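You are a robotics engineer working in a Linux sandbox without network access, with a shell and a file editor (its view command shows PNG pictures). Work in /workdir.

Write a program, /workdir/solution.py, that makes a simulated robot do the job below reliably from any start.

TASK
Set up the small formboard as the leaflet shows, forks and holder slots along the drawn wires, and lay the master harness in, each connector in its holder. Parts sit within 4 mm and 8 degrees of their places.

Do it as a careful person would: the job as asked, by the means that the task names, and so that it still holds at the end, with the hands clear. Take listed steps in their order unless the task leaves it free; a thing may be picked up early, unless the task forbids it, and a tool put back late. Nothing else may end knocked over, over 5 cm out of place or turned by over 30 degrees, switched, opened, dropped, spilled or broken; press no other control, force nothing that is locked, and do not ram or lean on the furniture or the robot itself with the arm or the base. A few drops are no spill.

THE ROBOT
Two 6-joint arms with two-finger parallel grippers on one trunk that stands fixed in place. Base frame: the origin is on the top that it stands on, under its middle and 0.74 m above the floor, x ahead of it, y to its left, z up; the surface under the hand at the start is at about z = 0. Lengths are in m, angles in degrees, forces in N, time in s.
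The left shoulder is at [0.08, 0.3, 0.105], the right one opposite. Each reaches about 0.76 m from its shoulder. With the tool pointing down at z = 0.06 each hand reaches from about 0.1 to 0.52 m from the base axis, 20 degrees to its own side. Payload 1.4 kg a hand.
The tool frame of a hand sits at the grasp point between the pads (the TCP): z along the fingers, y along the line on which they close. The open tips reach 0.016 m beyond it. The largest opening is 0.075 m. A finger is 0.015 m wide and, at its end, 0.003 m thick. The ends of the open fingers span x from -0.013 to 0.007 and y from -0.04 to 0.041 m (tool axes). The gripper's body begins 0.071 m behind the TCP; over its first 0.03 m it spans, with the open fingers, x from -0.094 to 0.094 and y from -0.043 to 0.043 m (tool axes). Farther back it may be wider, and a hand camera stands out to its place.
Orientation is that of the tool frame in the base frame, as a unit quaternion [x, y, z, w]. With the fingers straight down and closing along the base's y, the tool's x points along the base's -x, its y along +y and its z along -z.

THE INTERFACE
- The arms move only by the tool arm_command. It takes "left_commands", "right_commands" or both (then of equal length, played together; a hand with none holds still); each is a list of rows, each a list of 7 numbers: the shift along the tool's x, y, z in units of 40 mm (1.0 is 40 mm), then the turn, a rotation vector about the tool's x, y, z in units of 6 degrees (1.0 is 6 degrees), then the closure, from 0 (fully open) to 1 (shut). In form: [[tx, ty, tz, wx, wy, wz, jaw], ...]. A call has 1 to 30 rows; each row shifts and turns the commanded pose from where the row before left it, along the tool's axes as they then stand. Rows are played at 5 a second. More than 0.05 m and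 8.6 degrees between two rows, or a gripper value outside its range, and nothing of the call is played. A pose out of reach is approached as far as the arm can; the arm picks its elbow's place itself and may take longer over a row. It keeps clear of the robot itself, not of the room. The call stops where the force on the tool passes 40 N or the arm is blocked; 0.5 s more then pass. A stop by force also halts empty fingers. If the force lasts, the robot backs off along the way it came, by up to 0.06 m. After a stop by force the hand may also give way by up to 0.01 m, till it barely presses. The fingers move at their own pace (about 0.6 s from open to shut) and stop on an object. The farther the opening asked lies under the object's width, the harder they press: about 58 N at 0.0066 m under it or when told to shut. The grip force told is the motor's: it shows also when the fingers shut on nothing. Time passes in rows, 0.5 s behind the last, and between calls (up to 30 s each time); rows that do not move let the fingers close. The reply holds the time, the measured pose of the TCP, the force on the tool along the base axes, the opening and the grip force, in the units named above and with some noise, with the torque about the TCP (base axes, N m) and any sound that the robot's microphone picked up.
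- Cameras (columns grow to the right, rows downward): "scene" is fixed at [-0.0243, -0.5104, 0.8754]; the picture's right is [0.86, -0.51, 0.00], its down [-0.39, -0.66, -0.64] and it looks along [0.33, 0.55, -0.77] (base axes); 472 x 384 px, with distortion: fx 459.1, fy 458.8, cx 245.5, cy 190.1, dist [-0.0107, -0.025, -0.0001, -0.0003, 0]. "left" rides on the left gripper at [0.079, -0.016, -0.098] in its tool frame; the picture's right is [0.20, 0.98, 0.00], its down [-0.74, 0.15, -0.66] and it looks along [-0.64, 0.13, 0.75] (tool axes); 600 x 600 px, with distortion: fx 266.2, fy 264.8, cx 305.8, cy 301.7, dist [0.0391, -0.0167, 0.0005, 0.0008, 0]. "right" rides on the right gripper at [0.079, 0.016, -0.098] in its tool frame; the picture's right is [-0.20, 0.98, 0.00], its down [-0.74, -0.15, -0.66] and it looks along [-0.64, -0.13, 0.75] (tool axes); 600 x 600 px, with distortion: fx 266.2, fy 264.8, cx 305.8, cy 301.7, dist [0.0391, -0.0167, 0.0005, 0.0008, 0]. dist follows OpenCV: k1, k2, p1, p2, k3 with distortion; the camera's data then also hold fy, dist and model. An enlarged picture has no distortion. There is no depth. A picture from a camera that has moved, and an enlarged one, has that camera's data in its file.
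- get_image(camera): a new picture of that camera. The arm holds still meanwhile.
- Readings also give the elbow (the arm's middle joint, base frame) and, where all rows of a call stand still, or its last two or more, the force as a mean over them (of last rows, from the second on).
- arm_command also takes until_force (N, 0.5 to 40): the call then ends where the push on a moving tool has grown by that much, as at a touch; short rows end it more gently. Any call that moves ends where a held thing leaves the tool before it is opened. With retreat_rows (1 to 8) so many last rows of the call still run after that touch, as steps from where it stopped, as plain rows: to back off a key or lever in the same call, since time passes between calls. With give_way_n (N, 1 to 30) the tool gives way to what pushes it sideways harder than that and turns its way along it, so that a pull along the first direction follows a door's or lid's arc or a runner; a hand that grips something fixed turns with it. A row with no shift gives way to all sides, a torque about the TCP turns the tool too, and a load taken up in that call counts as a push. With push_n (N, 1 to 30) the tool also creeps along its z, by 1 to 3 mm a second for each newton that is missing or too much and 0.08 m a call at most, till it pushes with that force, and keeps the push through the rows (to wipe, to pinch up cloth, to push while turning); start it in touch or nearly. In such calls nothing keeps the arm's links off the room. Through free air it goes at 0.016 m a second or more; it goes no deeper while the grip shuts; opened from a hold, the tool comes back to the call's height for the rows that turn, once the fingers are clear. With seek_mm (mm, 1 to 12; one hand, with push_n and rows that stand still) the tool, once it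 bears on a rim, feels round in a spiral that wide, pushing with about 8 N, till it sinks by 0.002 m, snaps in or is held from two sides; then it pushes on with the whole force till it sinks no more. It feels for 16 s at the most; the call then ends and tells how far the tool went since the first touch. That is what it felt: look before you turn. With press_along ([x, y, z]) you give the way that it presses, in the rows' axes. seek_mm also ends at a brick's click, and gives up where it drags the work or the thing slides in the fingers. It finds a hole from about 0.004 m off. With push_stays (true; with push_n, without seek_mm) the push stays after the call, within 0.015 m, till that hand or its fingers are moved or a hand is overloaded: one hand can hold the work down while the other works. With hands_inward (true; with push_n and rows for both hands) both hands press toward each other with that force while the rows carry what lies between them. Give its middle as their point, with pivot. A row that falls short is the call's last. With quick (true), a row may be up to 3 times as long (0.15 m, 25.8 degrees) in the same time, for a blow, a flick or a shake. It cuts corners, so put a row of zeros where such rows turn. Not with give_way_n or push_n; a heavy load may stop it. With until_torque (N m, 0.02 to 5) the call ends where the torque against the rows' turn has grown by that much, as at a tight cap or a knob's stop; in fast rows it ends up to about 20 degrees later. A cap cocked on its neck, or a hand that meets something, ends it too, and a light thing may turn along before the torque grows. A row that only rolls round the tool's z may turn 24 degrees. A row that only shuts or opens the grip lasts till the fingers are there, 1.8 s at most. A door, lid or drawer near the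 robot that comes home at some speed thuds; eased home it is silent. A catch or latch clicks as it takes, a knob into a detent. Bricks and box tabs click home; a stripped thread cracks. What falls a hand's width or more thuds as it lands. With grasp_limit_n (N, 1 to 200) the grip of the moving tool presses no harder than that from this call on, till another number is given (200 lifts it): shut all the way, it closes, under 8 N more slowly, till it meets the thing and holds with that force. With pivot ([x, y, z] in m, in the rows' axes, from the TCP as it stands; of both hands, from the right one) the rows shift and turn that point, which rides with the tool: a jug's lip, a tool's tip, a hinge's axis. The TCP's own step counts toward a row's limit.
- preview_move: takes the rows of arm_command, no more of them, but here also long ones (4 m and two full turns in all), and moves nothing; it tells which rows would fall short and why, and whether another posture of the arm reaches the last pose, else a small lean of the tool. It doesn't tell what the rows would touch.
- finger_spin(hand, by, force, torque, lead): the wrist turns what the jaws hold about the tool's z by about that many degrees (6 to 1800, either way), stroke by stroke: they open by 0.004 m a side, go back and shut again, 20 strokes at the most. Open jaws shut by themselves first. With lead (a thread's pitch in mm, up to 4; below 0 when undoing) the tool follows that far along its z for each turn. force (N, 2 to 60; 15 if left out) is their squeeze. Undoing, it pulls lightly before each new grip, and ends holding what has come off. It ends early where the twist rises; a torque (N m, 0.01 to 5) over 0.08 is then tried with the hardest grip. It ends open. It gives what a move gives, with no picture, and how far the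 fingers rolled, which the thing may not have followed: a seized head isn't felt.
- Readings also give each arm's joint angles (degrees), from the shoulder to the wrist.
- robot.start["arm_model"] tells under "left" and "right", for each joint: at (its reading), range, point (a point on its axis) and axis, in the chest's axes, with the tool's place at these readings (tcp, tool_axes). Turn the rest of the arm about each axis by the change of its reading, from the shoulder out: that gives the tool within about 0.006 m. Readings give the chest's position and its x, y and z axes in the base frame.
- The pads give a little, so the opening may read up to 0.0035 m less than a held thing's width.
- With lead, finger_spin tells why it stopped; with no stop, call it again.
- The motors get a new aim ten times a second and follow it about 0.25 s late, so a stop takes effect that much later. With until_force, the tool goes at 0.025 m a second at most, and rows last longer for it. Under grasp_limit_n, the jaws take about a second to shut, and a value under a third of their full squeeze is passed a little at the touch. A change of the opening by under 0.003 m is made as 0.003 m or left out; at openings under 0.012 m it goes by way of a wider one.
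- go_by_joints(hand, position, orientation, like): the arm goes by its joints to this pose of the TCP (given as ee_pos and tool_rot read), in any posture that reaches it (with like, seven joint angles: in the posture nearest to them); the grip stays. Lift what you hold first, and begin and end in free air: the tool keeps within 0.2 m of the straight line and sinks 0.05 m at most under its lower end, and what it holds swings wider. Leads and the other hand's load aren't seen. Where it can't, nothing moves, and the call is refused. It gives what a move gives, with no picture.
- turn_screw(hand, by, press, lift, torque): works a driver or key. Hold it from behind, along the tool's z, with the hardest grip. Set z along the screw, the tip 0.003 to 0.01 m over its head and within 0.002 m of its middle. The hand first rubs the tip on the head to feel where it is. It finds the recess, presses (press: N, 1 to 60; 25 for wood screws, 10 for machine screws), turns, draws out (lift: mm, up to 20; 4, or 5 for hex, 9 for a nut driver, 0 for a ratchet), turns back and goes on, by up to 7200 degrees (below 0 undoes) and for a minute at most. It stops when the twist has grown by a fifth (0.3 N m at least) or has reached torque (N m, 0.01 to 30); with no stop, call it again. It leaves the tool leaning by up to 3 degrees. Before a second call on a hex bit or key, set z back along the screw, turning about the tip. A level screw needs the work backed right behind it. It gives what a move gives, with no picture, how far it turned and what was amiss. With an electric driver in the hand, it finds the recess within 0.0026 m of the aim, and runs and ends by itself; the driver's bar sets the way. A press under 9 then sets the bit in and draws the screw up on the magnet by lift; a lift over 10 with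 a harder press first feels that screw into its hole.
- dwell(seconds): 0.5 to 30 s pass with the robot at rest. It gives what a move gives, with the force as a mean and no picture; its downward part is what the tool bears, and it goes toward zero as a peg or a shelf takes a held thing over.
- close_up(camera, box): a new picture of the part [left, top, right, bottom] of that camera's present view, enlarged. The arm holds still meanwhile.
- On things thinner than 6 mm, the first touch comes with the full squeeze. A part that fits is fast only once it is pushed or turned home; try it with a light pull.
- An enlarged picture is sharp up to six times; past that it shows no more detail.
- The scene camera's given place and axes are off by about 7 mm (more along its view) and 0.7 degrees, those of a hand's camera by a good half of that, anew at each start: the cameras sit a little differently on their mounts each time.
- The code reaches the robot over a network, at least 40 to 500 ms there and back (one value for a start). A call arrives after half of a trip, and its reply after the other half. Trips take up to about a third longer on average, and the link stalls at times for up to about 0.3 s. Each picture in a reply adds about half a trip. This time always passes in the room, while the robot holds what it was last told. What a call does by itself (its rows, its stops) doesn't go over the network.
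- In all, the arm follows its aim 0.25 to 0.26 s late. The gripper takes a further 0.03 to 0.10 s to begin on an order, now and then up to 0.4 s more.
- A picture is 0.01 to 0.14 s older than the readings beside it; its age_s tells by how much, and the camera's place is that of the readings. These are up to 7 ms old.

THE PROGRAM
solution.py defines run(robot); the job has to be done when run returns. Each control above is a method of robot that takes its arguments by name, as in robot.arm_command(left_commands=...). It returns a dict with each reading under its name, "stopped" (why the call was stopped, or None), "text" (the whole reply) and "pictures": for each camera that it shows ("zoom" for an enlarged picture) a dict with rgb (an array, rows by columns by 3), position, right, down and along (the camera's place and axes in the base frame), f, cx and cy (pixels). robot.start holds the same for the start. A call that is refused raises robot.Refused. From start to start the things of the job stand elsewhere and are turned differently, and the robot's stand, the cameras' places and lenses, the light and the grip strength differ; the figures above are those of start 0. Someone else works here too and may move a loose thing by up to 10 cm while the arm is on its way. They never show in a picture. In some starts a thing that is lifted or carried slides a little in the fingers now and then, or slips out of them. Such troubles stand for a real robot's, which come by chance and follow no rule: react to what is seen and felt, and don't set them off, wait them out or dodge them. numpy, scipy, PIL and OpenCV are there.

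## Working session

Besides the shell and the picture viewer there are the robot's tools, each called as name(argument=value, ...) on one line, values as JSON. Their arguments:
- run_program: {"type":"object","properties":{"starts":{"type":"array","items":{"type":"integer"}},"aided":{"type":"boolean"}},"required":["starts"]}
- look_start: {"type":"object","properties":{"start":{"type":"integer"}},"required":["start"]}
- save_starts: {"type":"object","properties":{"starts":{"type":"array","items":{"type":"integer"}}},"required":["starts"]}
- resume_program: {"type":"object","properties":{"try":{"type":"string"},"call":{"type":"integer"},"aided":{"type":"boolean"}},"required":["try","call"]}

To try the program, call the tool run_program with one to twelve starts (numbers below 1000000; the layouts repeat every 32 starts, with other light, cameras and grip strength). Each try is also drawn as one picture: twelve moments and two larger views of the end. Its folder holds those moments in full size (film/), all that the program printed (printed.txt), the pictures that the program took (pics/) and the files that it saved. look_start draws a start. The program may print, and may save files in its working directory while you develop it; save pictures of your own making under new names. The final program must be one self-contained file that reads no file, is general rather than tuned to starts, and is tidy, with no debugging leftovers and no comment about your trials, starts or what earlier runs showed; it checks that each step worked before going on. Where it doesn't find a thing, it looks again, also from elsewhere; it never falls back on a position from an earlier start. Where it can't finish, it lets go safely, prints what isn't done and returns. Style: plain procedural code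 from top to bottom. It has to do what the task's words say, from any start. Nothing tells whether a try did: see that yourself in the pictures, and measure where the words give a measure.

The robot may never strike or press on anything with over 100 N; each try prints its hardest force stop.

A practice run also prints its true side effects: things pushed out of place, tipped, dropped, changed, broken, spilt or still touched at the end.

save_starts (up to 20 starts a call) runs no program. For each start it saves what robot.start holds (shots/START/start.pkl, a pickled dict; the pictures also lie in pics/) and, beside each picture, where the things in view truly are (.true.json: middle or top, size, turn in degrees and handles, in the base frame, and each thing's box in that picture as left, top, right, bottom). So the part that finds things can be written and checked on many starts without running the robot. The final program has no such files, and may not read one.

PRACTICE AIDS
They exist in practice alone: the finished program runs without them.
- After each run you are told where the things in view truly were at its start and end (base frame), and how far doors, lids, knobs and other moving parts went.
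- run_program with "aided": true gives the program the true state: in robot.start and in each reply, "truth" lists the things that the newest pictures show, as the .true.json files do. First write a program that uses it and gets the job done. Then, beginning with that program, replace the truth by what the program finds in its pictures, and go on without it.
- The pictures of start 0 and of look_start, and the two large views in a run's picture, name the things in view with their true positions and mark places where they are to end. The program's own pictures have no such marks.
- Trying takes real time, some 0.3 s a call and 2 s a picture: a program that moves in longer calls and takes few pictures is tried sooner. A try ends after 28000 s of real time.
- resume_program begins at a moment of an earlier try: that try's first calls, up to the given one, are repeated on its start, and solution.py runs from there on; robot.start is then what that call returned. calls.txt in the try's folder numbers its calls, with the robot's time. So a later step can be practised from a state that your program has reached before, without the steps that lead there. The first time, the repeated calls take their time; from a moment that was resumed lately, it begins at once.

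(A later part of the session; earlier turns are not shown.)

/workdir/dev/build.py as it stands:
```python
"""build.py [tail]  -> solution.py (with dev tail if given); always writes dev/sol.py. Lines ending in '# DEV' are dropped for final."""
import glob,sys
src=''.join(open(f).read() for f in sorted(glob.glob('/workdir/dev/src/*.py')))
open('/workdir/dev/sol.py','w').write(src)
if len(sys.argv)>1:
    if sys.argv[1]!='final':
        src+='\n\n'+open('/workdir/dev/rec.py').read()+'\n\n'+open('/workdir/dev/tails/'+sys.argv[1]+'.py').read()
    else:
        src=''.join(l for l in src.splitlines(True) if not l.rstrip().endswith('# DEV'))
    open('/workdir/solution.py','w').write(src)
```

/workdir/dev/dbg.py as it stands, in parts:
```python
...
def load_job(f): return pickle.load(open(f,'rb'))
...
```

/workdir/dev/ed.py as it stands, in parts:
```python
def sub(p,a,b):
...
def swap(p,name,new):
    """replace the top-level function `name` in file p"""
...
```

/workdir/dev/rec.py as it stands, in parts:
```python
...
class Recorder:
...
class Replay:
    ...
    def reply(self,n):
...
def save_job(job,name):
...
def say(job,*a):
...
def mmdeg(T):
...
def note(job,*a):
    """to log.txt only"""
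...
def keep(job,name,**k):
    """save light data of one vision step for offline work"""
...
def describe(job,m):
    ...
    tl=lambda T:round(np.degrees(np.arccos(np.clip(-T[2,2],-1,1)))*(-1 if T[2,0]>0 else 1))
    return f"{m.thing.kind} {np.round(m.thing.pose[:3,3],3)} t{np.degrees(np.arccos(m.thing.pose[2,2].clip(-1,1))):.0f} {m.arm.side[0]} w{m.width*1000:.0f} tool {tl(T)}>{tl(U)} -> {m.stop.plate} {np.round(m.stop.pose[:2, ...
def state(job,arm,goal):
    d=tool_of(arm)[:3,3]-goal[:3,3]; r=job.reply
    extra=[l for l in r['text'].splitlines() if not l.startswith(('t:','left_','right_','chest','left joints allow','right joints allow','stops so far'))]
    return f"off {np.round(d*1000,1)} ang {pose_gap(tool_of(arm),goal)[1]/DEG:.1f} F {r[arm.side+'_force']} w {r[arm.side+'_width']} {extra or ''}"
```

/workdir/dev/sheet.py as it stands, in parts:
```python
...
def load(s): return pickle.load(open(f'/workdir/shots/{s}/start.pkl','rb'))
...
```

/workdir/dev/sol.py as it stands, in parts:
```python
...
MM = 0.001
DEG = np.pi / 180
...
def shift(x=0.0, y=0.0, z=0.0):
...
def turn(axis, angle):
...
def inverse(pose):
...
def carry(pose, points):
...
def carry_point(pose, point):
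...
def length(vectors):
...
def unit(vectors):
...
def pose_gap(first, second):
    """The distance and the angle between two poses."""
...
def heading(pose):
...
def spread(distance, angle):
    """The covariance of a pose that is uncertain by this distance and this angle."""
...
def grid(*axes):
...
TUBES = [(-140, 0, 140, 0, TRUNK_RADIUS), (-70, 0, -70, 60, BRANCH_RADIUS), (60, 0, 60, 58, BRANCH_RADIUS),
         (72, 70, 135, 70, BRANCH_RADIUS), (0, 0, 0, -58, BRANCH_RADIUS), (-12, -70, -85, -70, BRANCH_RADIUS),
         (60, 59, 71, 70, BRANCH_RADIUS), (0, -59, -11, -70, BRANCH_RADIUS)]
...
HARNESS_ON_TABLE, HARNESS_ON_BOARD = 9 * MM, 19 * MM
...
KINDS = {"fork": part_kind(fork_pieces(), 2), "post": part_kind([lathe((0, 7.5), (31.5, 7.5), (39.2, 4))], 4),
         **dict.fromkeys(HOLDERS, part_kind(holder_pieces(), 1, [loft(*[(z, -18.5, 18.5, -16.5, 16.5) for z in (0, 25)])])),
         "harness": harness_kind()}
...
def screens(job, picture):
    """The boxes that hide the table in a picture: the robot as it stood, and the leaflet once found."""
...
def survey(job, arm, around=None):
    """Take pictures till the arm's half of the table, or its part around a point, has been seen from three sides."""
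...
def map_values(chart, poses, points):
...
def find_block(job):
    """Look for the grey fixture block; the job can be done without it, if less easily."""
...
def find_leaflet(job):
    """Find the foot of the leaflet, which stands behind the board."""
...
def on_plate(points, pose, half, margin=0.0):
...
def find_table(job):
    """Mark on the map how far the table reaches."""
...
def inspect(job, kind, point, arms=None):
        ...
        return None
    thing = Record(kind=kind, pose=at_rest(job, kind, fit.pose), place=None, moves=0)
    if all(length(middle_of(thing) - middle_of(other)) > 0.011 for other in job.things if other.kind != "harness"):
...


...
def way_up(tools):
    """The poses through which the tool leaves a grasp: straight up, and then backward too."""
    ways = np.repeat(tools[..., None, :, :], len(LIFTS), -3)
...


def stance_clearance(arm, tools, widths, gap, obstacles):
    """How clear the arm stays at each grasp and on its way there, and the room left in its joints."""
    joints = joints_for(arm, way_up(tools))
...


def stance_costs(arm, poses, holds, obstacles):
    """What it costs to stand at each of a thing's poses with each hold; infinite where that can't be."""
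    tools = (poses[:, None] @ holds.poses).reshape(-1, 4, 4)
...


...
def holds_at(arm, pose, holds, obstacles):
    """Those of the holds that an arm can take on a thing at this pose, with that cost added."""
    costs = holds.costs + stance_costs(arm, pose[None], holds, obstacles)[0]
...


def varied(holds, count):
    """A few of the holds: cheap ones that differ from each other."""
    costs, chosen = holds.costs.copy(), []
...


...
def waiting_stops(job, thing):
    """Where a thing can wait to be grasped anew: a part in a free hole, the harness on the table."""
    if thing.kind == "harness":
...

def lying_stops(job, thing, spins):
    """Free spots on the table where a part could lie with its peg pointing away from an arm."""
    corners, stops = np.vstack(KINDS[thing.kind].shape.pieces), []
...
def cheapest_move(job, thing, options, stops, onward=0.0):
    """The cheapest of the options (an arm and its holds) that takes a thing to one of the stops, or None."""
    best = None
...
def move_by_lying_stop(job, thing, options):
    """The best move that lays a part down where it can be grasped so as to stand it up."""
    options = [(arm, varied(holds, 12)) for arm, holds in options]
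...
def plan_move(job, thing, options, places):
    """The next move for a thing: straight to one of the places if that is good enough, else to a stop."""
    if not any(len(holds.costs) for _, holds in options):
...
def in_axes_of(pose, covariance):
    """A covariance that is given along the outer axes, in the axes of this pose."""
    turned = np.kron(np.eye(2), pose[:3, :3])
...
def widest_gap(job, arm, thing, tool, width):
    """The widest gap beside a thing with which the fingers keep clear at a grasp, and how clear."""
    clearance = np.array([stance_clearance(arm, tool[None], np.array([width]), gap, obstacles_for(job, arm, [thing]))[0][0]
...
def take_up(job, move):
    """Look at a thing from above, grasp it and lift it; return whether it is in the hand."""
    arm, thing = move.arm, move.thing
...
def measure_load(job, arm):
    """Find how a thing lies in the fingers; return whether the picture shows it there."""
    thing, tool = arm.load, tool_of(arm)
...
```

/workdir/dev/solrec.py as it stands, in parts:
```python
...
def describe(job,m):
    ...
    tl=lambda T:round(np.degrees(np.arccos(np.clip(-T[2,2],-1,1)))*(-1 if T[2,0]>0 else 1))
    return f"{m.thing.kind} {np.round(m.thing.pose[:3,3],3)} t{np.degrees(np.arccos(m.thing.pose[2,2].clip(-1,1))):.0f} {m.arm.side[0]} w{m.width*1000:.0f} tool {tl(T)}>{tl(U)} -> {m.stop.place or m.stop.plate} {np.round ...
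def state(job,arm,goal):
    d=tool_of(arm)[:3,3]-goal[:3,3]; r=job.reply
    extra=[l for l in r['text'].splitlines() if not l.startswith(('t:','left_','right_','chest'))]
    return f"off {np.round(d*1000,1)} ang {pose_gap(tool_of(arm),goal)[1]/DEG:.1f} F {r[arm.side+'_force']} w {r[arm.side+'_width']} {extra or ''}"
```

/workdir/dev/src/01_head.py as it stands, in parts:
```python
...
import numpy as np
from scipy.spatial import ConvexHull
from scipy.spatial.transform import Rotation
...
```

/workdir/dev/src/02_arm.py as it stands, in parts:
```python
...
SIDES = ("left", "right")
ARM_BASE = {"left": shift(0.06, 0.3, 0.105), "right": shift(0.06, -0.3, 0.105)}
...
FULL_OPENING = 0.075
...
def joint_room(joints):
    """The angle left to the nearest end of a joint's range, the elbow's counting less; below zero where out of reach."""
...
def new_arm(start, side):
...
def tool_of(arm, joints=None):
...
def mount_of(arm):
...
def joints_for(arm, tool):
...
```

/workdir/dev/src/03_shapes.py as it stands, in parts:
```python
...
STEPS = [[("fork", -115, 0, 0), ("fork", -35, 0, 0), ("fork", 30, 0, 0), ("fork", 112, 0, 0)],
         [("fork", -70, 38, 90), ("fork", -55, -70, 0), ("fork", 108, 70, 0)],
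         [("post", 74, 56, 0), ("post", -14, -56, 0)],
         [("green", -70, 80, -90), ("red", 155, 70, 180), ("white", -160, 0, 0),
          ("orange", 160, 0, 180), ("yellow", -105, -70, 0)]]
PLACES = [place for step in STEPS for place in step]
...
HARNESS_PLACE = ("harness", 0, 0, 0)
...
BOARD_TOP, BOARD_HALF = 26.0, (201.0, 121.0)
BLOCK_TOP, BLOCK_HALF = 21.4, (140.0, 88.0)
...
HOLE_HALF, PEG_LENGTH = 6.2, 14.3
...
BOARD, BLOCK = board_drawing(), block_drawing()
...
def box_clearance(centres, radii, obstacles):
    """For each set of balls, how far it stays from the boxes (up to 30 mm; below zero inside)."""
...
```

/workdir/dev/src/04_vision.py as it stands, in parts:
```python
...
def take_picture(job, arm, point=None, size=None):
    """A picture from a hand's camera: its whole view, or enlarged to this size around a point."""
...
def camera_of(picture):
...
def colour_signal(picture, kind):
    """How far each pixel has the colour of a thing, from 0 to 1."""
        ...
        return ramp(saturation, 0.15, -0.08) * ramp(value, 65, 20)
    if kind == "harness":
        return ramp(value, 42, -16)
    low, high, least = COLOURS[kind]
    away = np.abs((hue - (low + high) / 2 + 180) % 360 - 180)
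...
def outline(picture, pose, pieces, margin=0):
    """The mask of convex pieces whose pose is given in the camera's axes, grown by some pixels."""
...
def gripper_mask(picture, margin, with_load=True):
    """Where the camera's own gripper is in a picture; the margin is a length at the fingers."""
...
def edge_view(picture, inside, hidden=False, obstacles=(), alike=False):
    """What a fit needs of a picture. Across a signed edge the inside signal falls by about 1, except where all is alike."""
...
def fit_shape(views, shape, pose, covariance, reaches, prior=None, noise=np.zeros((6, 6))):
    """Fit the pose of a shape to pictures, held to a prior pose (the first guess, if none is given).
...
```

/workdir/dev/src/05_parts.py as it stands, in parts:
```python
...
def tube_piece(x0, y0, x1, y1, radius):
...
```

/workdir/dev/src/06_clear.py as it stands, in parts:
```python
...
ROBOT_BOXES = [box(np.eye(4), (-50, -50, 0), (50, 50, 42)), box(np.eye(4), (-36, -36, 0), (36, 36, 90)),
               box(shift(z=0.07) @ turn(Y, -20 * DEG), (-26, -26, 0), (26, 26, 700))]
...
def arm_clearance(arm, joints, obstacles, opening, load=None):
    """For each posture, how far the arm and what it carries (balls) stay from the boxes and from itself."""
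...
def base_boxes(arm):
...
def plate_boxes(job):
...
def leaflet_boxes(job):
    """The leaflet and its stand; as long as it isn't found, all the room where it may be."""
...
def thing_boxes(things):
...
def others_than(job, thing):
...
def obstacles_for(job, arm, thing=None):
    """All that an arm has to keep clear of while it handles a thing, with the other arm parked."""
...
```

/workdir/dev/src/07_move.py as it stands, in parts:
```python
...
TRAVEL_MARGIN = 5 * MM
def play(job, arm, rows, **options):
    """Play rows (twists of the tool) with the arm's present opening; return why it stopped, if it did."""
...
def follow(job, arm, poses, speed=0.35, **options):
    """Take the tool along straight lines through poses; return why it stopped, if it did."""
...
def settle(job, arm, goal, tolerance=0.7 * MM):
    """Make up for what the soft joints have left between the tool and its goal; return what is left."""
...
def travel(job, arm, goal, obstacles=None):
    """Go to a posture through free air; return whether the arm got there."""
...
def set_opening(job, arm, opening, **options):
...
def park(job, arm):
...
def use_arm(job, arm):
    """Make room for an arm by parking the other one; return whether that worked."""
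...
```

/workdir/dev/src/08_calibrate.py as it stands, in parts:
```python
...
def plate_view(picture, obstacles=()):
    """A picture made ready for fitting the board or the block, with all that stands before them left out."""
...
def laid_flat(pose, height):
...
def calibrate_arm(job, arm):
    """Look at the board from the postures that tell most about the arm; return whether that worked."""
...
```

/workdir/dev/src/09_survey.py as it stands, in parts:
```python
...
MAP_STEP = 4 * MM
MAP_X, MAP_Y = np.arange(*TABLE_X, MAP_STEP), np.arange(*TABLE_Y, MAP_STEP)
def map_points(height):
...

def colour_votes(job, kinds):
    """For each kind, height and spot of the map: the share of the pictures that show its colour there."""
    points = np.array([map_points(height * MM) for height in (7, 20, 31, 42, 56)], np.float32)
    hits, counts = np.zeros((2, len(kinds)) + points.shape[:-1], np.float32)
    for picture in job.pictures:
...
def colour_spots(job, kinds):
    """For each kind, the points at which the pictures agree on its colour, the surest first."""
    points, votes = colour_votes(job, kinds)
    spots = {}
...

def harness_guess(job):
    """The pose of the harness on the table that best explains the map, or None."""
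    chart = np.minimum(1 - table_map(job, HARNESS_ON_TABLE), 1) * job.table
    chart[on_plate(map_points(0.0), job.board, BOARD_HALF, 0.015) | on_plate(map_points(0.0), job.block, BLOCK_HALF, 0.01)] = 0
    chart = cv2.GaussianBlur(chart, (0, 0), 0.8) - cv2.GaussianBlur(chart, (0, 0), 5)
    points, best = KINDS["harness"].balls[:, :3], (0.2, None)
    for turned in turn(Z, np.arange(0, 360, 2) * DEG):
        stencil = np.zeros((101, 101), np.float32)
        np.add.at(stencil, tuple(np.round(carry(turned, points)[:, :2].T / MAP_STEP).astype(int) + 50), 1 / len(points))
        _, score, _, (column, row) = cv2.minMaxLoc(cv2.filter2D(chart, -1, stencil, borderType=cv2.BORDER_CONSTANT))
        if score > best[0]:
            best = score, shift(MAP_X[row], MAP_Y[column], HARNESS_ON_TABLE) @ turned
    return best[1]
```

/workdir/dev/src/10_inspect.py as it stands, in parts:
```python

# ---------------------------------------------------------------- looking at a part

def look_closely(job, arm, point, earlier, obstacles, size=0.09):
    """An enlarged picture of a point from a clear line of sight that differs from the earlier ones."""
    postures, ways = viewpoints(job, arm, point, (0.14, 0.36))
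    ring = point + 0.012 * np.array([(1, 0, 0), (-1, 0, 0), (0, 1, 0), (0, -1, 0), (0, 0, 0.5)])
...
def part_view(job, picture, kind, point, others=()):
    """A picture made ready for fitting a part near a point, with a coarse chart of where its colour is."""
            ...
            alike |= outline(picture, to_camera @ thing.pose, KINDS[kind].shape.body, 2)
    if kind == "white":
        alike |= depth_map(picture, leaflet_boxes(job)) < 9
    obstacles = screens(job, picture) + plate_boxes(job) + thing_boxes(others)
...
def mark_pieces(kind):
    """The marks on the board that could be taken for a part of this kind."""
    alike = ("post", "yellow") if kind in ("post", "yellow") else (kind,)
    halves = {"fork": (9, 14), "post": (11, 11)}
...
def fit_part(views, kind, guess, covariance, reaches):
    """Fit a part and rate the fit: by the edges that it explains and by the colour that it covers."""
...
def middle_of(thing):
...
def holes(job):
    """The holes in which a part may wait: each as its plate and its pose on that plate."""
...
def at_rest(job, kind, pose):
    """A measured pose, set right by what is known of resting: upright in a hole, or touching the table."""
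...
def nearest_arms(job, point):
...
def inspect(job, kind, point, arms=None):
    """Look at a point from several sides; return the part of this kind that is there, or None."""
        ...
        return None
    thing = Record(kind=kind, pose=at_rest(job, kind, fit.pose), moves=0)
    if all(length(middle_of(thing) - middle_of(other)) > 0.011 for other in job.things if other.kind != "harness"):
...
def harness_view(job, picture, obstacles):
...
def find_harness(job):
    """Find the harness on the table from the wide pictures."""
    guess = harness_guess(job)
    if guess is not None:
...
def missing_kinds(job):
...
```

```bash
cd /workdir/dev; cat > src/11_plan.py <<'EOF'


# ---------------------------------------------------------------- planning a move

LIFTS = np.array([0, 10, 22, 38, 55, 72]) * MM
LEAST_GAP, LEAST_CLEARANCE, LEAST_ROOM = 3.5 * MM, 1.2 * MM, -2 * DEG
EXTRA_MOVE, UNKNOWN_WAY_ON = 2.5, 12.0


def way_up(tools):
    """The poses through which the tool leaves a grasp: straight up, and then backward too."""
    ways = np.repeat(tools[..., None, :, :], len(LIFTS), -3)
    ways[..., 2, 3] += LIFTS
    ways[..., :2, 3] -= 0.7 * np.maximum(LIFTS - 0.038, 0)[:, None] * ways[..., :2, 2]
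    return ways


def stance_clearance(arm, tools, widths, gap, obstacles):
    """How clear the arm stays at each grasp and on its way there, and the room left in its joints."""
    joints = joints_for(arm, way_up(tools))
    room = joint_room(joints).min(1)
    clearance = np.where(room > LEAST_ROOM, 0.03, -1.0)
    for step, opened in [(0, 1), (0, 0), (1, 0)] + [(step, 1) for step in range(1, len(LIFTS))]:
        alive = np.flatnonzero(clearance > -2 * MM)
        for part in np.array_split(alive, len(alive) // 400 + 1) if len(alive) else []:
            clearance[part] = np.minimum(clearance[part], arm_clearance(
                arm, joints[part, step], obstacles, widths[part] + 2 * gap * opened))
    return clearance, room


def stance_costs(arm, poses, holds, obstacles):
    """What it costs to stand at each of a thing's poses with each hold; infinite where that can't be."""
    tools = (poses[:, None] @ holds.poses).reshape(-1, 4, 4)
    widths, costs = np.tile(holds.widths, len(poses)), np.full(len(tools), np.inf)
    likely = (tools[:, 2, 2] < -0.3) & (np.abs(tools[:, 2, 1]) < 0.85)
    likely[likely] = joint_room(joints_for(arm, tools[likely])) > LEAST_ROOM
    if likely.any():
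        clearance, room = stance_clearance(arm, tools[likely], widths[likely], LEAST_GAP, obstacles)
        costs[likely] = np.where(clearance < LEAST_CLEARANCE, np.inf, 2.5 * np.maximum(1 - clearance / 0.008, 0) ** 2
                                 + 3 * np.maximum(1 - room / (8 * DEG), 0) ** 2 + 2 * np.abs(tools[likely, 2, 1]))
        for setback in arm.setbacks:
            distance, angle = pose_gap(setback, tools[likely])
            costs[likely] += 5 * np.exp(-(distance / 0.02) ** 2 - (angle / (25 * DEG)) ** 2)
    return costs.reshape(len(poses), len(holds.poses))


def some_of(holds, chosen):
    return Record(poses=holds.poses[chosen], widths=holds.widths[chosen], costs=holds.costs[chosen])


def holds_at(arm, pose, holds, obstacles):
    """Those of the holds that an arm can take on a thing at this pose, with that cost added."""
    costs = holds.costs + stance_costs(arm, pose[None], holds, obstacles)[0]
    return some_of(Record(poses=holds.poses, widths=holds.widths, costs=costs), np.isfinite(costs))


def varied(holds, count):
    """A few of the holds: cheap ones that differ from each other."""
    costs, chosen = holds.costs.copy(), []
    while len(chosen) < min(count, len(costs)):
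        chosen.append(costs.argmin())
        distance, angle = pose_gap(holds.poses[chosen[-1]], holds.poses)
        costs += 3 * np.exp(-(distance / 0.007) ** 2 - (angle / (16 * DEG)) ** 2)
        costs[chosen[-1]] = np.inf
    return some_of(holds, np.array(chosen, int))


def hole_stops(plate, hole, count, cost=0.0):
    """The ways in which a thing can sit in a hole. A stop is a pose on a plate, or on the table."""
    return [Record(plate=plate, pose=hole @ turn(Z, 2 * np.pi * index / count), cost=cost) for index in range(count)]


def place_stops(place):
    kind, x, y, angle = place
    pose = shift(x * MM, y * MM, HARNESS_ON_BOARD * (kind == "harness")) @ turn(Z, angle * DEG)
    return hole_stops("board", pose, KINDS[kind].symmetry)


def stop_poses(job, stops):
    return np.array([stop.pose if stop.plate is None else getattr(job, stop.plate) @ stop.pose for stop in stops])


def sits_at(job, thing, place):
    return place[0] == thing.kind and any(np.allclose(thing.pose, pose, atol=MM) for pose in stop_poses(job, place_stops(place)))


def empty_places(job, places):
    return [place for place in places if not any(sits_at(job, thing, place) for thing in job.things)]


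def loose_things(job):
    return [thing for thing in job.things if not any(sits_at(job, thing, place) for place in PLACES + [HARNESS_PLACE])]


def has_room(kind, poses, obstacles, margin):
    """Whether a thing at each pose would keep this far from the obstacles."""
    balls = KINDS[kind].balls
    return box_clearance(carry(poses, balls[:, :3]), balls[:, 3], obstacles) > margin


def on_table(job, kind, poses):
    inland = cv2.erode(job.table, np.ones((15, 15), np.uint8), borderValue=0).astype(np.float32)
    return map_values(inland, poses, KINDS[kind].balls[::6, :3] / MM).min(1) > 0.5


def floor_obstacles(job, thing):
    bases = [obstacle for arm in job.arms.values() for obstacle in base_boxes(arm)]
    return ROBOT_BOXES + bases + leaflet_boxes(job) + plate_boxes(job) + thing_boxes(others_than(job, thing))


def waiting_stops(job, thing):
    """Where a thing can wait to be grasped anew: a part in a free hole, the harness on the table."""
    if thing.kind == "harness":
        x, y, angle = grid(np.arange(0.2, 0.46, 0.06), np.arange(-0.4, 0.7, 0.05), np.arange(0, 360, 20) * DEG)
        poses = shift(x, y, HARNESS_ON_TABLE) @ turn(Z, angle)
        poses = poses[on_table(job, "harness", poses) & has_room("harness", poses, floor_obstacles(job, thing), 0.02)]
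        return [Record(plate=None, pose=pose, cost=2 * length(pose[:3, 3] - thing.pose[:3, 3])) for pose in poses]
    stops = [stop for plate, hole in holes(job) for stop in hole_stops(plate, hole, 4, 1.0 * (plate == "board"))]
    poses = stop_poses(job, stops)
    free = has_room(thing.kind, poses, thing_boxes(others_than(job, thing)), 0.012)
    return [stop for stop, pose, fits in zip(stops, poses, free) if fits and length(pose[:3, 3] - thing.pose[:3, 3]) > 0.01]


def lying_stops(job, thing, spins):
    """Free spots on the table where a part could lie with its peg pointing away from an arm."""
    corners, stops = np.vstack(KINDS[thing.kind].shape.pieces), []
    for arm in job.arms.values():
        bearing, reach, swing = grid(np.arange(-100, 101, 8) * DEG, np.arange(0.2, 0.56, 0.04), np.array([-45, 0, 45]) * DEG)
        spots = shift(*ARM_BASE[arm.side][:2, 3]) @ turn(Z, bearing) @ shift(reach) @ turn(Z, swing)
        runway = np.array([(x, y, 0.0) for x in (0.02, -0.02, -0.06, -0.1, -0.14) for y in (-0.015, 0.015)])
        clearance = box_clearance(carry(spots, runway), np.full(len(runway), 0.012), floor_obstacles(job, thing))
        costs = 100 * (0.03 - clearance) + 2 * length(spots[:, :3, 3] - thing.pose[:3, 3]) + np.abs(swing) / 2
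        costs[(clearance < 0.005) | ~on_table(job, thing.kind, spots)] = np.inf
        for index, spin in itertools.product(np.argsort(costs)[:12], spins):
            pose = spots[index] @ turn(Y, -90 * DEG) @ turn(Z, spin) @ shift(*-KINDS[thing.kind].middle)
            if np.isfinite(costs[index]):
                stops.append(Record(plate=None, pose=shift(z=-carry(pose, corners)[:, 2].min()) @ pose, cost=costs[index], arm=arm))
    return stops


def cheapest_move(job, thing, options, stops, onward=0.0):
    """The cheapest of the options (an arm and its holds) that takes a thing to one of the stops, or None."""
    best = None
    for arm, holds in options if stops else []:
        costs = holds.costs + stance_costs(arm, stop_poses(job, stops), holds, obstacles_for(job, arm, thing))
        costs = costs + np.reshape(onward + np.array([stop.cost for stop in stops]), (-1, 1))
        if costs.size and costs.min() < (np.inf if best is None else best.cost):
            stop, hold = np.unravel_index(costs.argmin(), costs.shape)
            best = Record(thing=thing, arm=arm, grasp=holds.poses[hold], width=holds.widths[hold], stop=stops[stop],
                          cost=costs.min())
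    return best


def pick_options(job, thing):
    return [(arm, holds_at(arm, thing.pose, KINDS[thing.kind].grasps, obstacles_for(job, arm, thing)))
            for arm in job.arms.values()]


def least_cost(options):
    return min(holds.costs.min(initial=np.inf) for _, holds in options)


def move_by_waiting_stop(job, thing, options, places):
    """The best move to a stop from which the thing can go on to the first of the places."""
    stops = waiting_stops(job, thing)
    onward = np.full(len(stops), UNKNOWN_WAY_ON)
    for arm in job.arms.values() if stops and places else []:
        obstacles = obstacles_for(job, arm, thing)
        for goal in stop_poses(job, place_stops(places[0])[:1 if thing.kind == "post" else 2]):
            holds = varied(holds_at(arm, goal, KINDS[thing.kind].grasps, obstacles), 10)
            costs = holds.costs + stance_costs(arm, stop_poses(job, stops), holds, obstacles)
            onward = np.minimum(onward, costs.min(1, initial=np.inf))
    options = [(arm, varied(holds, 30)) for arm, holds in options]
    return cheapest_move(job, thing, options, stops, onward + EXTRA_MOVE * (1 + thing.moves))


def move_by_lying_stop(job, thing, options):
    """The best move that lays a part down where it can be grasped so as to stand it up."""
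    options = [(arm, varied(holds, 12)) for arm, holds in options]
    spins = {round(np.arctan2(pose[0, 1], pose[1, 1]) / DEG) % 180 for _, holds in options for pose in holds.poses}
    stops = lying_stops(job, thing, np.array([spin + flip for spin in spins for flip in (0, 180)]) * DEG)
    grasps = KINDS[thing.kind].grasps
    steep = some_of(grasps, np.abs(grasps.poses[:, 2, 2] + np.cos(40 * DEG)) < 0.01)
    onward = [holds_at(stop.arm, stop.pose, some_of(steep, np.abs((stop.pose @ steep.poses)[:, 2, 1]) < 0.1),
                       obstacles_for(job, stop.arm, thing)).costs.min(initial=np.inf) for stop in stops]
    return cheapest_move(job, thing, options, stops, np.array(onward) + UNKNOWN_WAY_ON + EXTRA_MOVE * (1 + thing.moves))


def plan_move(job, thing, options, places):
    """The next move for a thing: straight to one of the places if that is good enough, else to a stop."""
    if not np.isfinite(least_cost(options)):
        return None
    loose = thing_boxes([other for other in loose_things(job) if other is not thing])
    places = [place for place in places
              if place[0] == thing.kind and has_room(thing.kind, stop_poses(job, place_stops(place)), loose, MM).all()]
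    moves = [cheapest_move(job, thing, options, [stop for place in places for stop in place_stops(place)])]
    if moves[0] is None or moves[0].cost > least_cost(options) + 1.5 + EXTRA_MOVE * (1 + thing.moves):
        moves.append(move_by_waiting_stop(job, thing, options, places))
    if not any(moves) and thing.kind != "harness":
        moves.append(move_by_lying_stop(job, thing, options))
    return min(filter(None, moves), key=lambda move: move.cost, default=None)


def next_move(job, places):
    """The next move toward filling the places: first what has strayed onto the board, last what is in the way."""
    loose = loose_things(job)
    wanted = [thing for thing in loose if thing.kind in [place[0] for place in places]]
    waiting = [getattr(job, plate) @ hole for plate, hole in holes(job)]
    strays = [thing for thing in loose if on_plate(middle_of(thing)[None], job.board, BOARD_HALF)[0]
              and min(length(hole[:3, 3] - thing.pose[:3, 3]) for hole in waiting) > 4 * MM]
    neighbours = [thing for thing in loose if thing.moves == 0
                  and any(0 < length(middle_of(thing) - middle_of(other)) < 0.11 for other in wanted + strays)]
    for things in (strays, [thing for thing in wanted if thing.moves], wanted, neighbours):
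        for thing, options in sorted([(thing, pick_options(job, thing)) for thing in things], key=lambda pair: least_cost(pair[1])):
            move = plan_move(job, thing, options, places)
            if move is not None:
                return move
    return None
EOF
cat > src/12_handle.py <<'EOF'


# ---------------------------------------------------------------- measuring at the work

FINE_REACHES = (20, 14, 9, 6, 4, 3, 2)


def in_axes_of(pose, covariance):
    """A covariance that is given along the outer axes, in the axes of this pose."""
    turned = np.kron(np.eye(2), pose[:3, :3])
    return turned.T @ covariance @ turned


def fit_from_here(job, arm, thing, guesses, covariance):
    """Take a picture of a thing and fit it from each guess of its pose; return the best fit, if it is good."""
    others, middle = others_than(job, thing), carry_point(guesses[0], KINDS[thing.kind].middle)
    if thing.kind == "harness":
        picture = take_picture(job, arm)
        view = harness_view(job, picture, screens(job, picture) + plate_boxes(job) + thing_boxes(others))
        fits = [fit_shape([view], KINDS["harness"].shape, guess, in_axes_of(guess, covariance), FINE_REACHES[1:]) for guess in guesses]
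        fit = max(fits, key=lambda fit: fit.count)
    else:
        picture = take_picture(job, arm, middle - 0.006 * guesses[0][:3, 2], 0.09)
        view = part_view(job, picture, thing.kind, middle, others)
        fits = [fit_part([view], thing.kind, guess, in_axes_of(guess, covariance), FINE_REACHES) for guess in guesses]
        fit = max(fits, key=lambda fit: fit.score)
    keep(job, "fit", picture=picture, thing=thing, pose=fit.pose, guesses=guesses, covariance=covariance)  # DEV
    note(job, "    fit", [round(f.match, 2) for f in fits], round(fit.match, 2), round(fit.count), round(getattr(fit, "cover", 0)), mmdeg(inverse(guesses[0]) @ fit.pose))  # DEV
    return fit if fit.match > 0.42 and fit.count > 35 else None


def measure_load(job, arm):
    """Find how a thing lies in the fingers; return whether the picture shows it there."""
    thing, tool = arm.load, tool_of(arm)
    known, eye = tool @ thing.in_hand, (tool @ mount_of(arm))[:3, 3]
    sight = unit(known[:3, 3] - eye)
    slides = [(0, 0, 0)] + [(x * MM, z * MM, angle * DEG) for x, z, angle in
                            [(0, 7, 0), (6, 3, 0), (-6, 3, 0), (0, 3, 12), (0, 3, -12)]]
    spins = (0, -30, 30) if thing.kind == "post" and abs(sight @ known[:3, 2]) < 0.9 else (0,)
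    guesses = [tool @ shift(x, 0, z) @ turn(Y, angle) @ thing.in_hand @ turn(Z, spin * DEG) for x, z, angle in slides for spin in spins]
    play_in_hand = spread([3 * MM, 1.2 * MM, 3 * MM], [1.5 * DEG, 6 * DEG, 1.5 * DEG] if thing.kind != "harness" else 4 * DEG)
    covariance = in_axes_of(inverse(tool), play_in_hand)
    covariance[3:, 3:] += (len(spins) > 1) * (20 * DEG) ** 2 * np.outer(known[:3, 2], known[:3, 2])
    fit = fit_from_here(job, arm, thing, guesses, covariance)
    if fit is None:
        return False
    known = tool_of(arm) @ thing.in_hand
    moved = carry_point(fit.pose, KINDS[thing.kind].middle) - carry_point(known, KINDS[thing.kind].middle)
    has_slid = length(np.cross(moved, sight)) > 2.5 * MM or length(np.cross(fit.pose[:3, 2], known[:3, 2])) > 5 * DEG
    doubtful_depth = 0.0 if has_slid or thing.kind == "harness" else 0.7 * (moved @ sight)
    note(job, "    in hand: across", round(length(np.cross(moved, sight)) / MM, 1), "along", round(moved @ sight / MM, 1), "slid" * bool(has_slid))  # DEV
    thing.in_hand = inverse(tool_of(arm)) @ shift(*-doubtful_depth * sight) @ fit.pose
    return True


def measure_seat(job, arm, stop):
    """Where a stop is, as this arm sees its plate from here; None if the plate isn't there."""
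    if stop.plate is None:
        return stop.pose
    picture, pose = take_picture(job, arm), getattr(job, stop.plate)
    view = plate_view(picture, screens(job, picture) + thing_boxes(job.things))
    fit = fit_shape([view], BOARD if stop.plate == "board" else BLOCK, pose, spread(2 * MM, 0.5 * DEG), (8, 6, 4, 3, 2, 2))
    keep(job, "plate", picture=picture, plate=stop.plate, pose=fit.pose)  # DEV
    note(job, "    plate", round(fit.match, 2), round(fit.count), mmdeg(inverse(pose @ stop.pose) @ fit.pose @ stop.pose))  # DEV
    return fit.pose @ stop.pose if fit.match > 0.5 and fit.count > 40 else None


# ---------------------------------------------------------------- taking a thing up

GAPS = np.array([8 * MM, 5.5 * MM, LEAST_GAP])
STILL = [np.zeros(6)]


def lose(job, thing, pose):
    """Give up what is known of a thing, but for the pose near which to look for it."""
    note(job, "  LOST", thing.kind, np.round(pose[:3, 3], 3))  # DEV
    thing.pose, job.things = pose, others_than(job, thing)
    job.lost.append(thing)


def set_back(arm, tool, why):
    note(JOB[0], "  SETBACK", why)  # DEV
    arm.setbacks.append(tool)
    return False


def widest_gap(job, arm, thing, tool, width):
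    """The widest gap beside a thing with which the fingers keep clear at a grasp, and how clear."""
    obstacles = obstacles_for(job, arm, thing)
    clearance = np.array([stance_clearance(arm, tool[None], np.array([width]), gap, obstacles)[0][0] for gap in GAPS])
    best = np.argmax(np.minimum(clearance, GAPS / 2))
    return GAPS[best], clearance[best]


def is_holding(job, arm):
    """Whether the load is still between the fingers; one that has left them is given up as lost."""
    if arm.load is not None and job.reply[arm.side + "_width"] < max(arm.opening - 8 * MM, 2.5 * MM):
        lose(job, arm.load, tool_of(arm) @ arm.load.in_hand)
        arm.load = None
    return arm.load is not None


def rise(job, arm, way):
    """Lift the hand along its way up from wherever on it it is: gently at first."""
    ahead = [pose for pose in way if pose[2, 3] > tool_of(arm)[2, 3] + 2 * MM]
    for poses, speed in ((ahead[:-3], 0.18), (ahead[-3:], 0.4)):
        if poses:
            follow(job, arm, poses, speed)


def take_up(job, move):
    """Look at a thing from above, grasp it and lift it; return whether it is in the hand."""
    arm, thing = move.arm, move.thing
    way = way_up(thing.pose @ move.grasp)
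    above = joints_for(arm, way[-1])
    is_roomy = arm_clearance(arm, above[None], obstacles_for(job, arm), FULL_OPENING)[0] > TRAVEL_MARGIN
    if not use_arm(job, arm):
        return False
    arm.opening = FULL_OPENING if is_roomy else move.width + 2 * LEAST_GAP
    if not travel(job, arm, above):
        return set_back(arm, way[0], "no way")
    fit = fit_from_here(job, arm, thing, [thing.pose], spread([3 * MM, 3 * MM, 0.8 * MM], [1.5 * DEG, 1.5 * DEG, 4 * DEG]))
    if fit is None:
        lose(job, thing, thing.pose)
        return set_back(arm, way[0], "not seen")
    thing.pose, way = fit.pose, way_up(fit.pose @ move.grasp)
    gap, clearance = widest_gap(job, arm, thing, way[0], move.width)
    note(job, "  gap", gap, round(clearance * 1000, 1))  # DEV
    if clearance < 0:
        return set_back(arm, way[0], "no gap")
    set_opening(job, arm, move.width + 2 * gap)
    stopped = follow(job, arm, way[-2:1:-1], 0.3, until_force=14.0) if False else follow(job, arm, way[-2:2:-1])
    stopped = stopped or follow(job, arm, way[2:3], 0.2) or settle(job, arm, way[2]) > 4 * MM
    note(job, "  above", state(job, arm, way[2]))  # DEV
    if stopped or follow(job, arm, way[:1], 0.15) or settle(job, arm, way[0]) > 4 * MM:
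        note(job, "  blocked", state(job, arm, way[0]))  # DEV
        rise(job, arm, way)
        lose(job, thing, thing.pose)
        return set_back(arm, way[0], "blocked")
    note(job, "  down", state(job, arm, way[0]))  # DEV
    job.things, arm.load, thing.in_hand = others_than(job, thing), thing, inverse(move.grasp)
    set_opening(job, arm, move.width)
    note(job, "  shut", state(job, arm, way[0]))  # DEV
    rise(job, arm, way)
    note(job, "  lifted", state(job, arm, way[-1]))  # DEV
    return is_holding(job, arm) or set_back(arm, way[0], "not held")


# ---------------------------------------------------------------- putting a thing down

def press_down(job, arm, goal, **options):
    """Press the load down lightly; return how far the tool stays above its goal."""
    play(job, arm, STILL * 6, push_n=9.0, press_along=(-tool_of(arm)[2, :3]).tolist(), **options)
    note(job, "  pressed", options, state(job, arm, goal))  # DEV
    return tool_of(arm)[2, 3] - goal[2, 3]


def let_go(job, arm):
    """Take the weight of the arm off the load, open the fingers and lift the hand away."""
    way = way_up(tool_of(arm))
    gap, _ = widest_gap(job, arm, arm.load, way[0], arm.opening)
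    bearing = np.clip(job.reply[arm.side + "_force"][2] / 3, 0, 5) * MM
    play(job, arm, [np.append(way[0][2, :3] * bearing, np.zeros(3))] + STILL)
    note(job, "  eased", state(job, arm, way[0]))  # DEV
    arm.load = None
    set_opening(job, arm, max(arm.opening, job.reply[arm.side + "_width"]) + 2 * gap)
    note(job, "  opened", gap, state(job, arm, way[0]))  # DEV
    rise(job, arm, way)


def is_seated(job, arm, thing, stop):
    """Look whether a thing sits all the way down at a stop, and the right way round."""
    seat = measure_seat(job, arm, stop)
    if seat is None:
        return False
    spins = () if thing.kind in ("harness", "post") else range(90, 360 // KINDS[thing.kind].symmetry, 90)
    guesses = [shift(z=height * MM) @ seat for height in (0, 7, 14)] + [seat @ turn(Z, spin * DEG) for spin in spins]
    fit = fit_from_here(job, arm, thing, guesses, spread([0.6 * MM, 0.6 * MM, 3 * MM], [2 * DEG, 2 * DEG, 2 * DEG]))
    if fit is None:
        return False
    balls = KINDS[thing.kind].balls[:, :3]
    note(job, "    seated within", round(length(carry(fit.pose, balls) - carry(seat, balls)).max() / MM, 1))  # DEV
    return length(carry(fit.pose, balls) - carry(seat, balls)).max() < 3.5 * MM


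def lower_into(job, arm, stop):
    """From above a stop, measure the load and its seat and bring the two together; return whether it went in."""
    thing = arm.load
    entry = 0.0 if stop.plate is None else 27 * MM if thing.kind == "harness" else PEG_LENGTH * MM
    way = way_up(stop_poses(job, [stop])[0] @ inverse(thing.in_hand))
    waypoints = [pose for pose in way[::-1] if way[0][2, 3] + entry + 16 * MM < pose[2, 3] < tool_of(arm)[2, 3] - 5 * MM]
    if follow(job, arm, waypoints + [shift(z=entry + 14 * MM) @ way[0]]) or not is_holding(job, arm):
        return False
    seat = measure_seat(job, arm, stop)
    if seat is None or not measure_load(job, arm):
        return False
    goal = seat @ inverse(thing.in_hand)
    if widest_gap(job, arm, thing, goal, arm.opening)[1] < -MM or follow(job, arm, [shift(z=entry + 4 * MM) @ goal], 0.2):
        return False
    settle(job, arm, shift(z=entry + 4 * MM) @ goal, 0.5 * MM)
    note(job, "  entry", state(job, arm, shift(z=entry + 4 * MM) @ goal))  # DEV
    follow(job, arm, [shift(z=-1.5 * MM) @ goal], 0.05, until_force=10.0)
    note(job, "  lowered", state(job, arm, goal))  # DEV
    if not is_holding(job, arm) or stop.plate is None:
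        return is_holding(job, arm)
    return press_down(job, arm, goal) < 7 * MM or press_down(job, arm, goal, seek_mm=5.0) < 7 * MM


def put_down(job, arm, stop):
    """Take the load to a stop, leave it there and look at it; return whether the hand is free."""
    thing, seat = arm.load, stop_poses(job, [stop])[0]
    way = way_up(seat @ inverse(thing.in_hand))
    arrived = travel(job, arm, joints_for(arm, way[-1]))
    if not (arrived and is_holding(job, arm) and any(arm.load is not None and lower_into(job, arm, stop) for _ in range(2))):
        if arrived:
            rise(job, arm, way_up(seat @ inverse(thing.in_hand)))
        return not is_holding(job, arm) or set_back(arm, way[0], "not put")
    let_go(job, arm)
    thing.pose, thing.moves = seat, thing.moves + 1
    if stop.plate is not None and is_seated(job, arm, thing, stop):
        job.things.append(thing)
    else:
        lose(job, thing, seat)
    return True


def put_back(job, arm, tool):
    """Lower the load to where the tool took it, till it touches, and let go of it."""
    thing, way = arm.load, way_up(tool)
    if travel(job, arm, joints_for(arm, way[-1])) and is_holding(job, arm):
        follow(job, arm, way[-2::-1], 0.12, until_force=8.0)
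        pose = tool_of(arm) @ thing.in_hand
        let_go(job, arm)
        lose(job, thing, pose)


def make_move(job, move, places):
    """Take a thing up and bring it on, choosing its stop anew by how it has come to lie in the fingers."""
    arm, thing = move.arm, move.thing
    note(job, describe(job, move))  # DEV
    if not take_up(job, move):
        return
    for _ in range(4):
        if not measure_load(job, arm):
            break
        hold = Record(poses=inverse(thing.in_hand)[None], widths=np.array([move.width]), costs=np.zeros(1))
        onward = plan_move(job, thing, [(arm, hold)], places)
        note(job, " ", onward and describe(job, onward))  # DEV
        if onward is None:
            break
        if put_down(job, arm, onward.stop):
            return
    set_back(arm, thing.pose @ move.grasp, "put back")
    put_back(job, arm, thing.pose @ move.grasp)
EOF
cat > src/19_main.py <<'EOF'


# ---------------------------------------------------------------- the job

JOB = [None]  # DEV


def new_job(robot):
    return Record(robot=robot, reply=robot.start, arms={side: new_arm(robot.start, side) for side in SIDES},
                  random=np.random.default_rng(0), board=None, block=None, leaflet=None, table=None,
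                  things=[], lost=[], sightings=[], pictures=[])


def find_fixtures(job):
    if job.block is None:
        find_block(job)
    if job.leaflet is None:
        find_leaflet(job)


def look_around(job):
    """Calibrate the arms and find everything on the table; return whether the board was found."""
    if not all(calibrate_arm(job, arm) for arm in job.arms.values()):
        return False
    find_fixtures(job)
    for side in SIDES[::-1]:
        survey(job, job.arms[side])
    find_fixtures(job)
    find_table(job)
    find_missing(job)
    return True


def look_again(job):
    """Look for what is missing: where it was last seen, then around there, then on the whole table."""
    lost, job.lost = job.lost, []
    for thing in lost:
        found = find_harness(job, thing.pose) if thing.kind == "harness" else inspect(job, thing.kind, middle_of(thing))
        if found is not None:
            found.moves = thing.moves
    for around in [middle_of(thing) for thing in lost] + [None, None]:
        if missing_kinds(job):
            note(job, "SEARCH", missing_kinds(job), around)  # DEV
            job.pictures = []
            for arm in job.arms.values() if around is None else nearest_arms(job, around):
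                survey(job, arm, around)
            find_missing(job)


def fill(job, places):
    """Do one step of the leaflet; return whether each of its places has its part."""
    for _ in range(10 + 5 * len(places)):
        if any(arm.load is not None for arm in job.arms.values()):
            return False
        if missing_kinds(job):
            look_again(job)
        move = None if missing_kinds(job) else next_move(job, empty_places(job, places)) if empty_places(job, places) else None
        if move is None:
            break
        make_move(job, move, empty_places(job, places))
    return not empty_places(job, places)


def run(robot):
    job = new_job(robot)
    JOB[0] = job  # DEV
    if not look_around(job):
        print("Nothing is done: the board wasn't found.")
        return
    say(job, "missing", missing_kinds(job), time.process_time())  # DEV
    save_job(job, "job.pkl")  # DEV
    for places in STEPS + [[HARNESS_PLACE]]:
        if not fill(job, places):
            break
    for arm in job.arms.values():
        park(job, arm)
    undone = [place[0] for place in empty_places(job, PLACES + [HARNESS_PLACE])]
    print("Not in place: " + ", ".join(undone) if undone else "The formboard is set up and the harness is laid in.")
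EOF
cat > tails/t2.py <<'EOF'
_run=run
def run(robot):
    try: _run(Recorder(robot))
    except Exception: traceback.print_exc(file=sys.stdout)
    job=JOB[0]; log=open('log.txt').read() if os.path.exists('log.txt') else ''
    say(job,'end cpu',round(time.process_time()),{k:log.count(k) for k in ('LOST','SETBACK','SEARCH','slid','seek_mm')})
EOF
python3 - <<'EOF'
exec(open('/workdir/dev/ed.py').read())
sub('12_handle.py','stopped = follow(job, arm, way[-2:1:-1], 0.3, until_force=14.0) if False else follow(job, arm, way[-2:2:-1])\n    stopped = stopped or follow(job, arm, way[2:3], 0.2) or settle(job, arm, way[2]) > 4 * MM',
 'stopped = follow(job, arm, way[-2:1:-1], 0.3) or settle(job, arm, way[2]) > 4 * MM')
sub('10_inspect.py','pose=at_rest(job, kind, fit.pose), place=None, moves=0)','pose=at_rest(job, kind, fit.pose), moves=0)')
s=open('/workdir/dev/rec.py').read()
s=s.replace("{m.stop.place or m.stop.plate} {np.round(S[:2,3],2)}","{m.stop.plate} {np.round(m.stop.pose[:2,3]*1000).astype(int)} {heading(m.stop.pose)/DEG:.0f}")
s=s.replace("if not l.startswith(('t:','left_','right_','chest'))]","if not l.startswith(('t:','left_','right_','chest','left joints allow','right joints allow','stops so far'))]")
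open('/workdir/dev/rec.py','w').write(s)
EOF
```

```text
(no output)
```

```bash
cd /workdir/dev; python3 - <<'EOF'
exec(open('/workdir/dev/ed.py').read())
sub('09_survey.py','''def colour_votes(job, kinds):
    """For each kind, height and spot of the map: the share of the pictures that show its colour there."""
    points = np.array([map_points(height * MM) for height in (7, 20, 31, 42, 56)], np.float32)
''','''def colour_votes(job, kinds, heights):
    """For each kind, height and spot of the map: the share of the pictures that show its colour there."""
    points = np.array([map_points(height) for height in heights], np.float32)
''')
sub('09_survey.py','points, votes = colour_votes(job, kinds)','points, votes = colour_votes(job, kinds, np.array([7, 20, 31, 42, 56]) * MM)')
sub('09_survey.py','if kind == "white":\n                known','if kind in ("white", "harness"):\n                known')
swap('09_survey.py','harness_guess','''
def harness_guess(job):
    """The pose of the harness that best covers the black in the pictures, however it may be tilted."""
    heights, points = np.arange(9, 82, 6) * MM, KINDS["harness"].balls[:, :3]
    layers = np.array([cv2.GaussianBlur(layer, (0, 0), 0.8) - cv2.GaussianBlur(layer, (0, 0), 5)
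                       for layer in colour_votes(job, ["harness"], heights)[1][0]])
    chart, rated = layers.max(0), []
    for turned in turn(Z, np.arange(0, 360, 2) * DEG):
        stencil = np.zeros((101, 101), np.float32)
        np.add.at(stencil, tuple(np.round(carry(turned, points)[:, :2].T / MAP_STEP).astype(int) + 50), 1)
        _, score, _, (column, row) = cv2.minMaxLoc(cv2.filter2D(chart, -1, stencil, borderType=cv2.BORDER_CONSTANT))
        rated.append((score, shift(MAP_X[row], MAP_Y[column]) @ turned))
    z, roll, pitch = grid(np.arange(9, 76, 3) * MM, np.arange(-24, 25, 4) * DEG, np.arange(-14, 15, 2) * DEG)
    poses = np.concatenate([flat @ shift(z=z) @ turn(X, roll) @ turn(Y, pitch)
                            for _, flat in sorted(rated, key=lambda pair: -pair[0])[:6]])
    cells = (carry(poses, points) - [MAP_X[0], MAP_Y[0], heights[0]]) / [MAP_STEP, MAP_STEP, heights[1] - heights[0]]
    return poses[map_coordinates(layers, np.moveaxis(cells[..., [2, 0, 1]] + [0.01, 0, 0], -1, 0), order=1).sum(1).argmax()]
''')
sub('01_head.py','from scipy.spatial import ConvexHull','from scipy.ndimage import map_coordinates\nfrom scipy.spatial import ConvexHull')
sub('10_inspect.py','''    alike = ("post", "yellow") if kind in''','''    if kind == "harness":
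        return [tube_piece(*tube) * [1, 1, 0] for tube in TUBES]
    alike = ("post", "yellow") if kind in''')
swap('10_inspect.py','harness_view','''
def harness_view(job, picture, others):
    """A picture made ready for fitting the harness: its tubes are black, and its connectors have edges."""
    drawn = outline(picture, inverse(camera_of(picture)) @ job.board, mark_pieces("harness"), 1)
    obstacles = screens(job, picture) + plate_boxes(job) + thing_boxes(others)
    return edge_view(picture, colour_signal(picture, "harness"), gripper_mask(picture, 2 * MM, False), obstacles, drawn)
''')
swap('10_inspect.py','find_harness','''
def farthest_off(kind, pose, seat):
    """How far any bit of a thing at this pose is from where it would be in its seat."""
    balls = KINDS[kind].balls[:, :3]
    return length(carry(pose, balls) - carry(seat, balls)).max()


def find_harness(job):
    """Find the harness in the wide pictures: on the table, in its place, or lying across something."""
    views = [harness_view(job, picture, job.things) for picture in job.pictures]
    fit = fit_shape(views, KINDS["harness"].shape, harness_guess(job), spread(4 * MM, 2 * DEG), (8, 6, 4, 3, 2),
                    noise=spread(MM, 0.1 * DEG))
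    note(job, "harness", round(fit.match, 2), round(fit.count), mmdeg(fit.pose))  # DEV
    if fit.match > 0.3 and fit.count > 150:
        seats = [job.board @ shift(z=HARNESS_ON_BOARD), laid_flat(fit.pose, HARNESS_ON_TABLE)]
        pose = next((seat for seat in seats if farthest_off("harness", fit.pose, seat) < SEATED), fit.pose)
        job.things.append(Record(kind="harness", pose=pose, moves=0))
''')
sub('10_inspect.py','''# ---------------------------------------------------------------- looking at a part
''','''# ---------------------------------------------------------------- looking at a part

SEATED = 3.5 * MM

''')
sub('12_handle.py','view = harness_view(job, picture, screens(job, picture) + plate_boxes(job) + thing_boxes(others))','view = harness_view(job, picture, others)')
sub('12_handle.py','''    if fit is None:
        return False
    balls = KINDS[thing.kind].balls[:, :3]
    note(job, "    seated within", round(length(carry(fit.pose, balls) - carry(seat, balls)).max() / MM, 1))  # DEV
    return length(carry(fit.pose, balls) - carry(seat, balls)).max() < 3.5 * MM
''','''    note(job, "    seated within", fit and round(farthest_off(thing.kind, fit.pose, seat) / MM, 1))  # DEV
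    return fit is not None and farthest_off(thing.kind, fit.pose, seat) < SEATED
''')
sub('19_main.py','''find_harness(job, thing.pose) if thing.kind == "harness" else inspect''','''None if thing.kind == "harness" else inspect''')
EOF
python3 build.py t2; cat > /tmp/h.py <<'EOF'
exec(open('/workdir/dev/dbg.py').read())
for r in ['009_start6','009_start11','009_start14','009_start24','009_start5','009_start10','010_start1','010_start3']:
    try: job=load_job(f'/workdir/runs/{r}/job.pkl')
    except Exception as e: print(r,e); continue
    job.robot=Record(n=0,t=0)
    job.board[2,3]=BOARD_TOP*MM; job.block[2,3]=BLOCK_TOP*MM
    if job.leaflet is None: find_leaflet(job)
    find_table(job); job.things=[]
    t0=time.time(); g=harness_guess(job); print(r,len(job.pictures),mmdeg(g),round(time.time()-t0,1)); find_harness(job)
    s=r.split('start')[1]
    for f in glob.glob(f'/workdir/shots/{s}/pics/*.true.json')[:1]:
        T=json.load(open(f)); T=T if isinstance(T,list) else T.get('things',T)
        print([ (t['centre'],t.get('yaw')) for t in T if 'harness' in t['name']])
EOF
python3 /tmp/h.py
```

```text
009_start6 40 [312.0, 576.0, 9.0, 0.0, 0.0, -66.0] 5.9
[0 0s] harness 0.77 7039 [311.2, 579.2, 8.3, 0.0, 0.0, -66.3]
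[([0.319, 0.586, 0.009], -66.0)]
009_start11 43 [176.0, 572.0, 9.0, 0.0, 0.0, 30.0] 6.4
[0 0s] harness 0.76 8009 [174.9, 571.4, 8.6, 0.0, -0.1, 29.8]
[([0.189, 0.576, 0.009], 29.0)]
009_start14 43 [300.0, 520.0, 9.0, -0.0, -0.0, -140.0] 6.6
[0 0s] harness 0.76 6609 [301.2, 518.8, 8.6, -0.0, 0.0, -139.9]
[([0.304, 0.518, 0.009], -140.0)]
009_start24 41 [432.0, 592.0, 9.0, 0.0, 0.0, -18.0] 6.6
[0 0s] harness 0.77 9069 [432.3, 591.3, 8.6, 0.1, 0.0, -17.7]
[([0.446, 0.592, 0.009], -18.0)]
009_start5 44 [260.0, 624.0, 9.0, -0.0, -0.0, -122.0] 7.0
[0 0s] harness 0.77 7770 [257.9, 625.6, 7.9, -0.0, 0.0, -121.1]
[([0.262, 0.622, 0.009], -121.0)]
009_start10 45 [352.0, 364.0, 9.0, 0.0, 0.0, -48.0] 6.8
[0 0s] harness 0.77 8620 [353.3, 363.3, 8.4, 0.3, -0.1, -48.5]
[([0.349, 0.368, 0.009], -48.0)]
010_start1 42 [404.0, 584.0, 9.0, 0.0, 0.0, 88.0] 6.1
[0 0s] harness 0.78 6699 [404.4, 585.7, 8.4, -0.0, -0.1, 89.0]
[([0.408, 0.589, 0.009], 89.0)]
010_start3 42 [384.0, 612.0, 9.0, 0.0, 0.0, 76.0] 6.7
[0 0s] harness 0.79 7890 [384.8, 613.4, 9.0, 0.0, -0.0, 76.4]
[([0.39, 0.613, 0.009], 76.0)]
```

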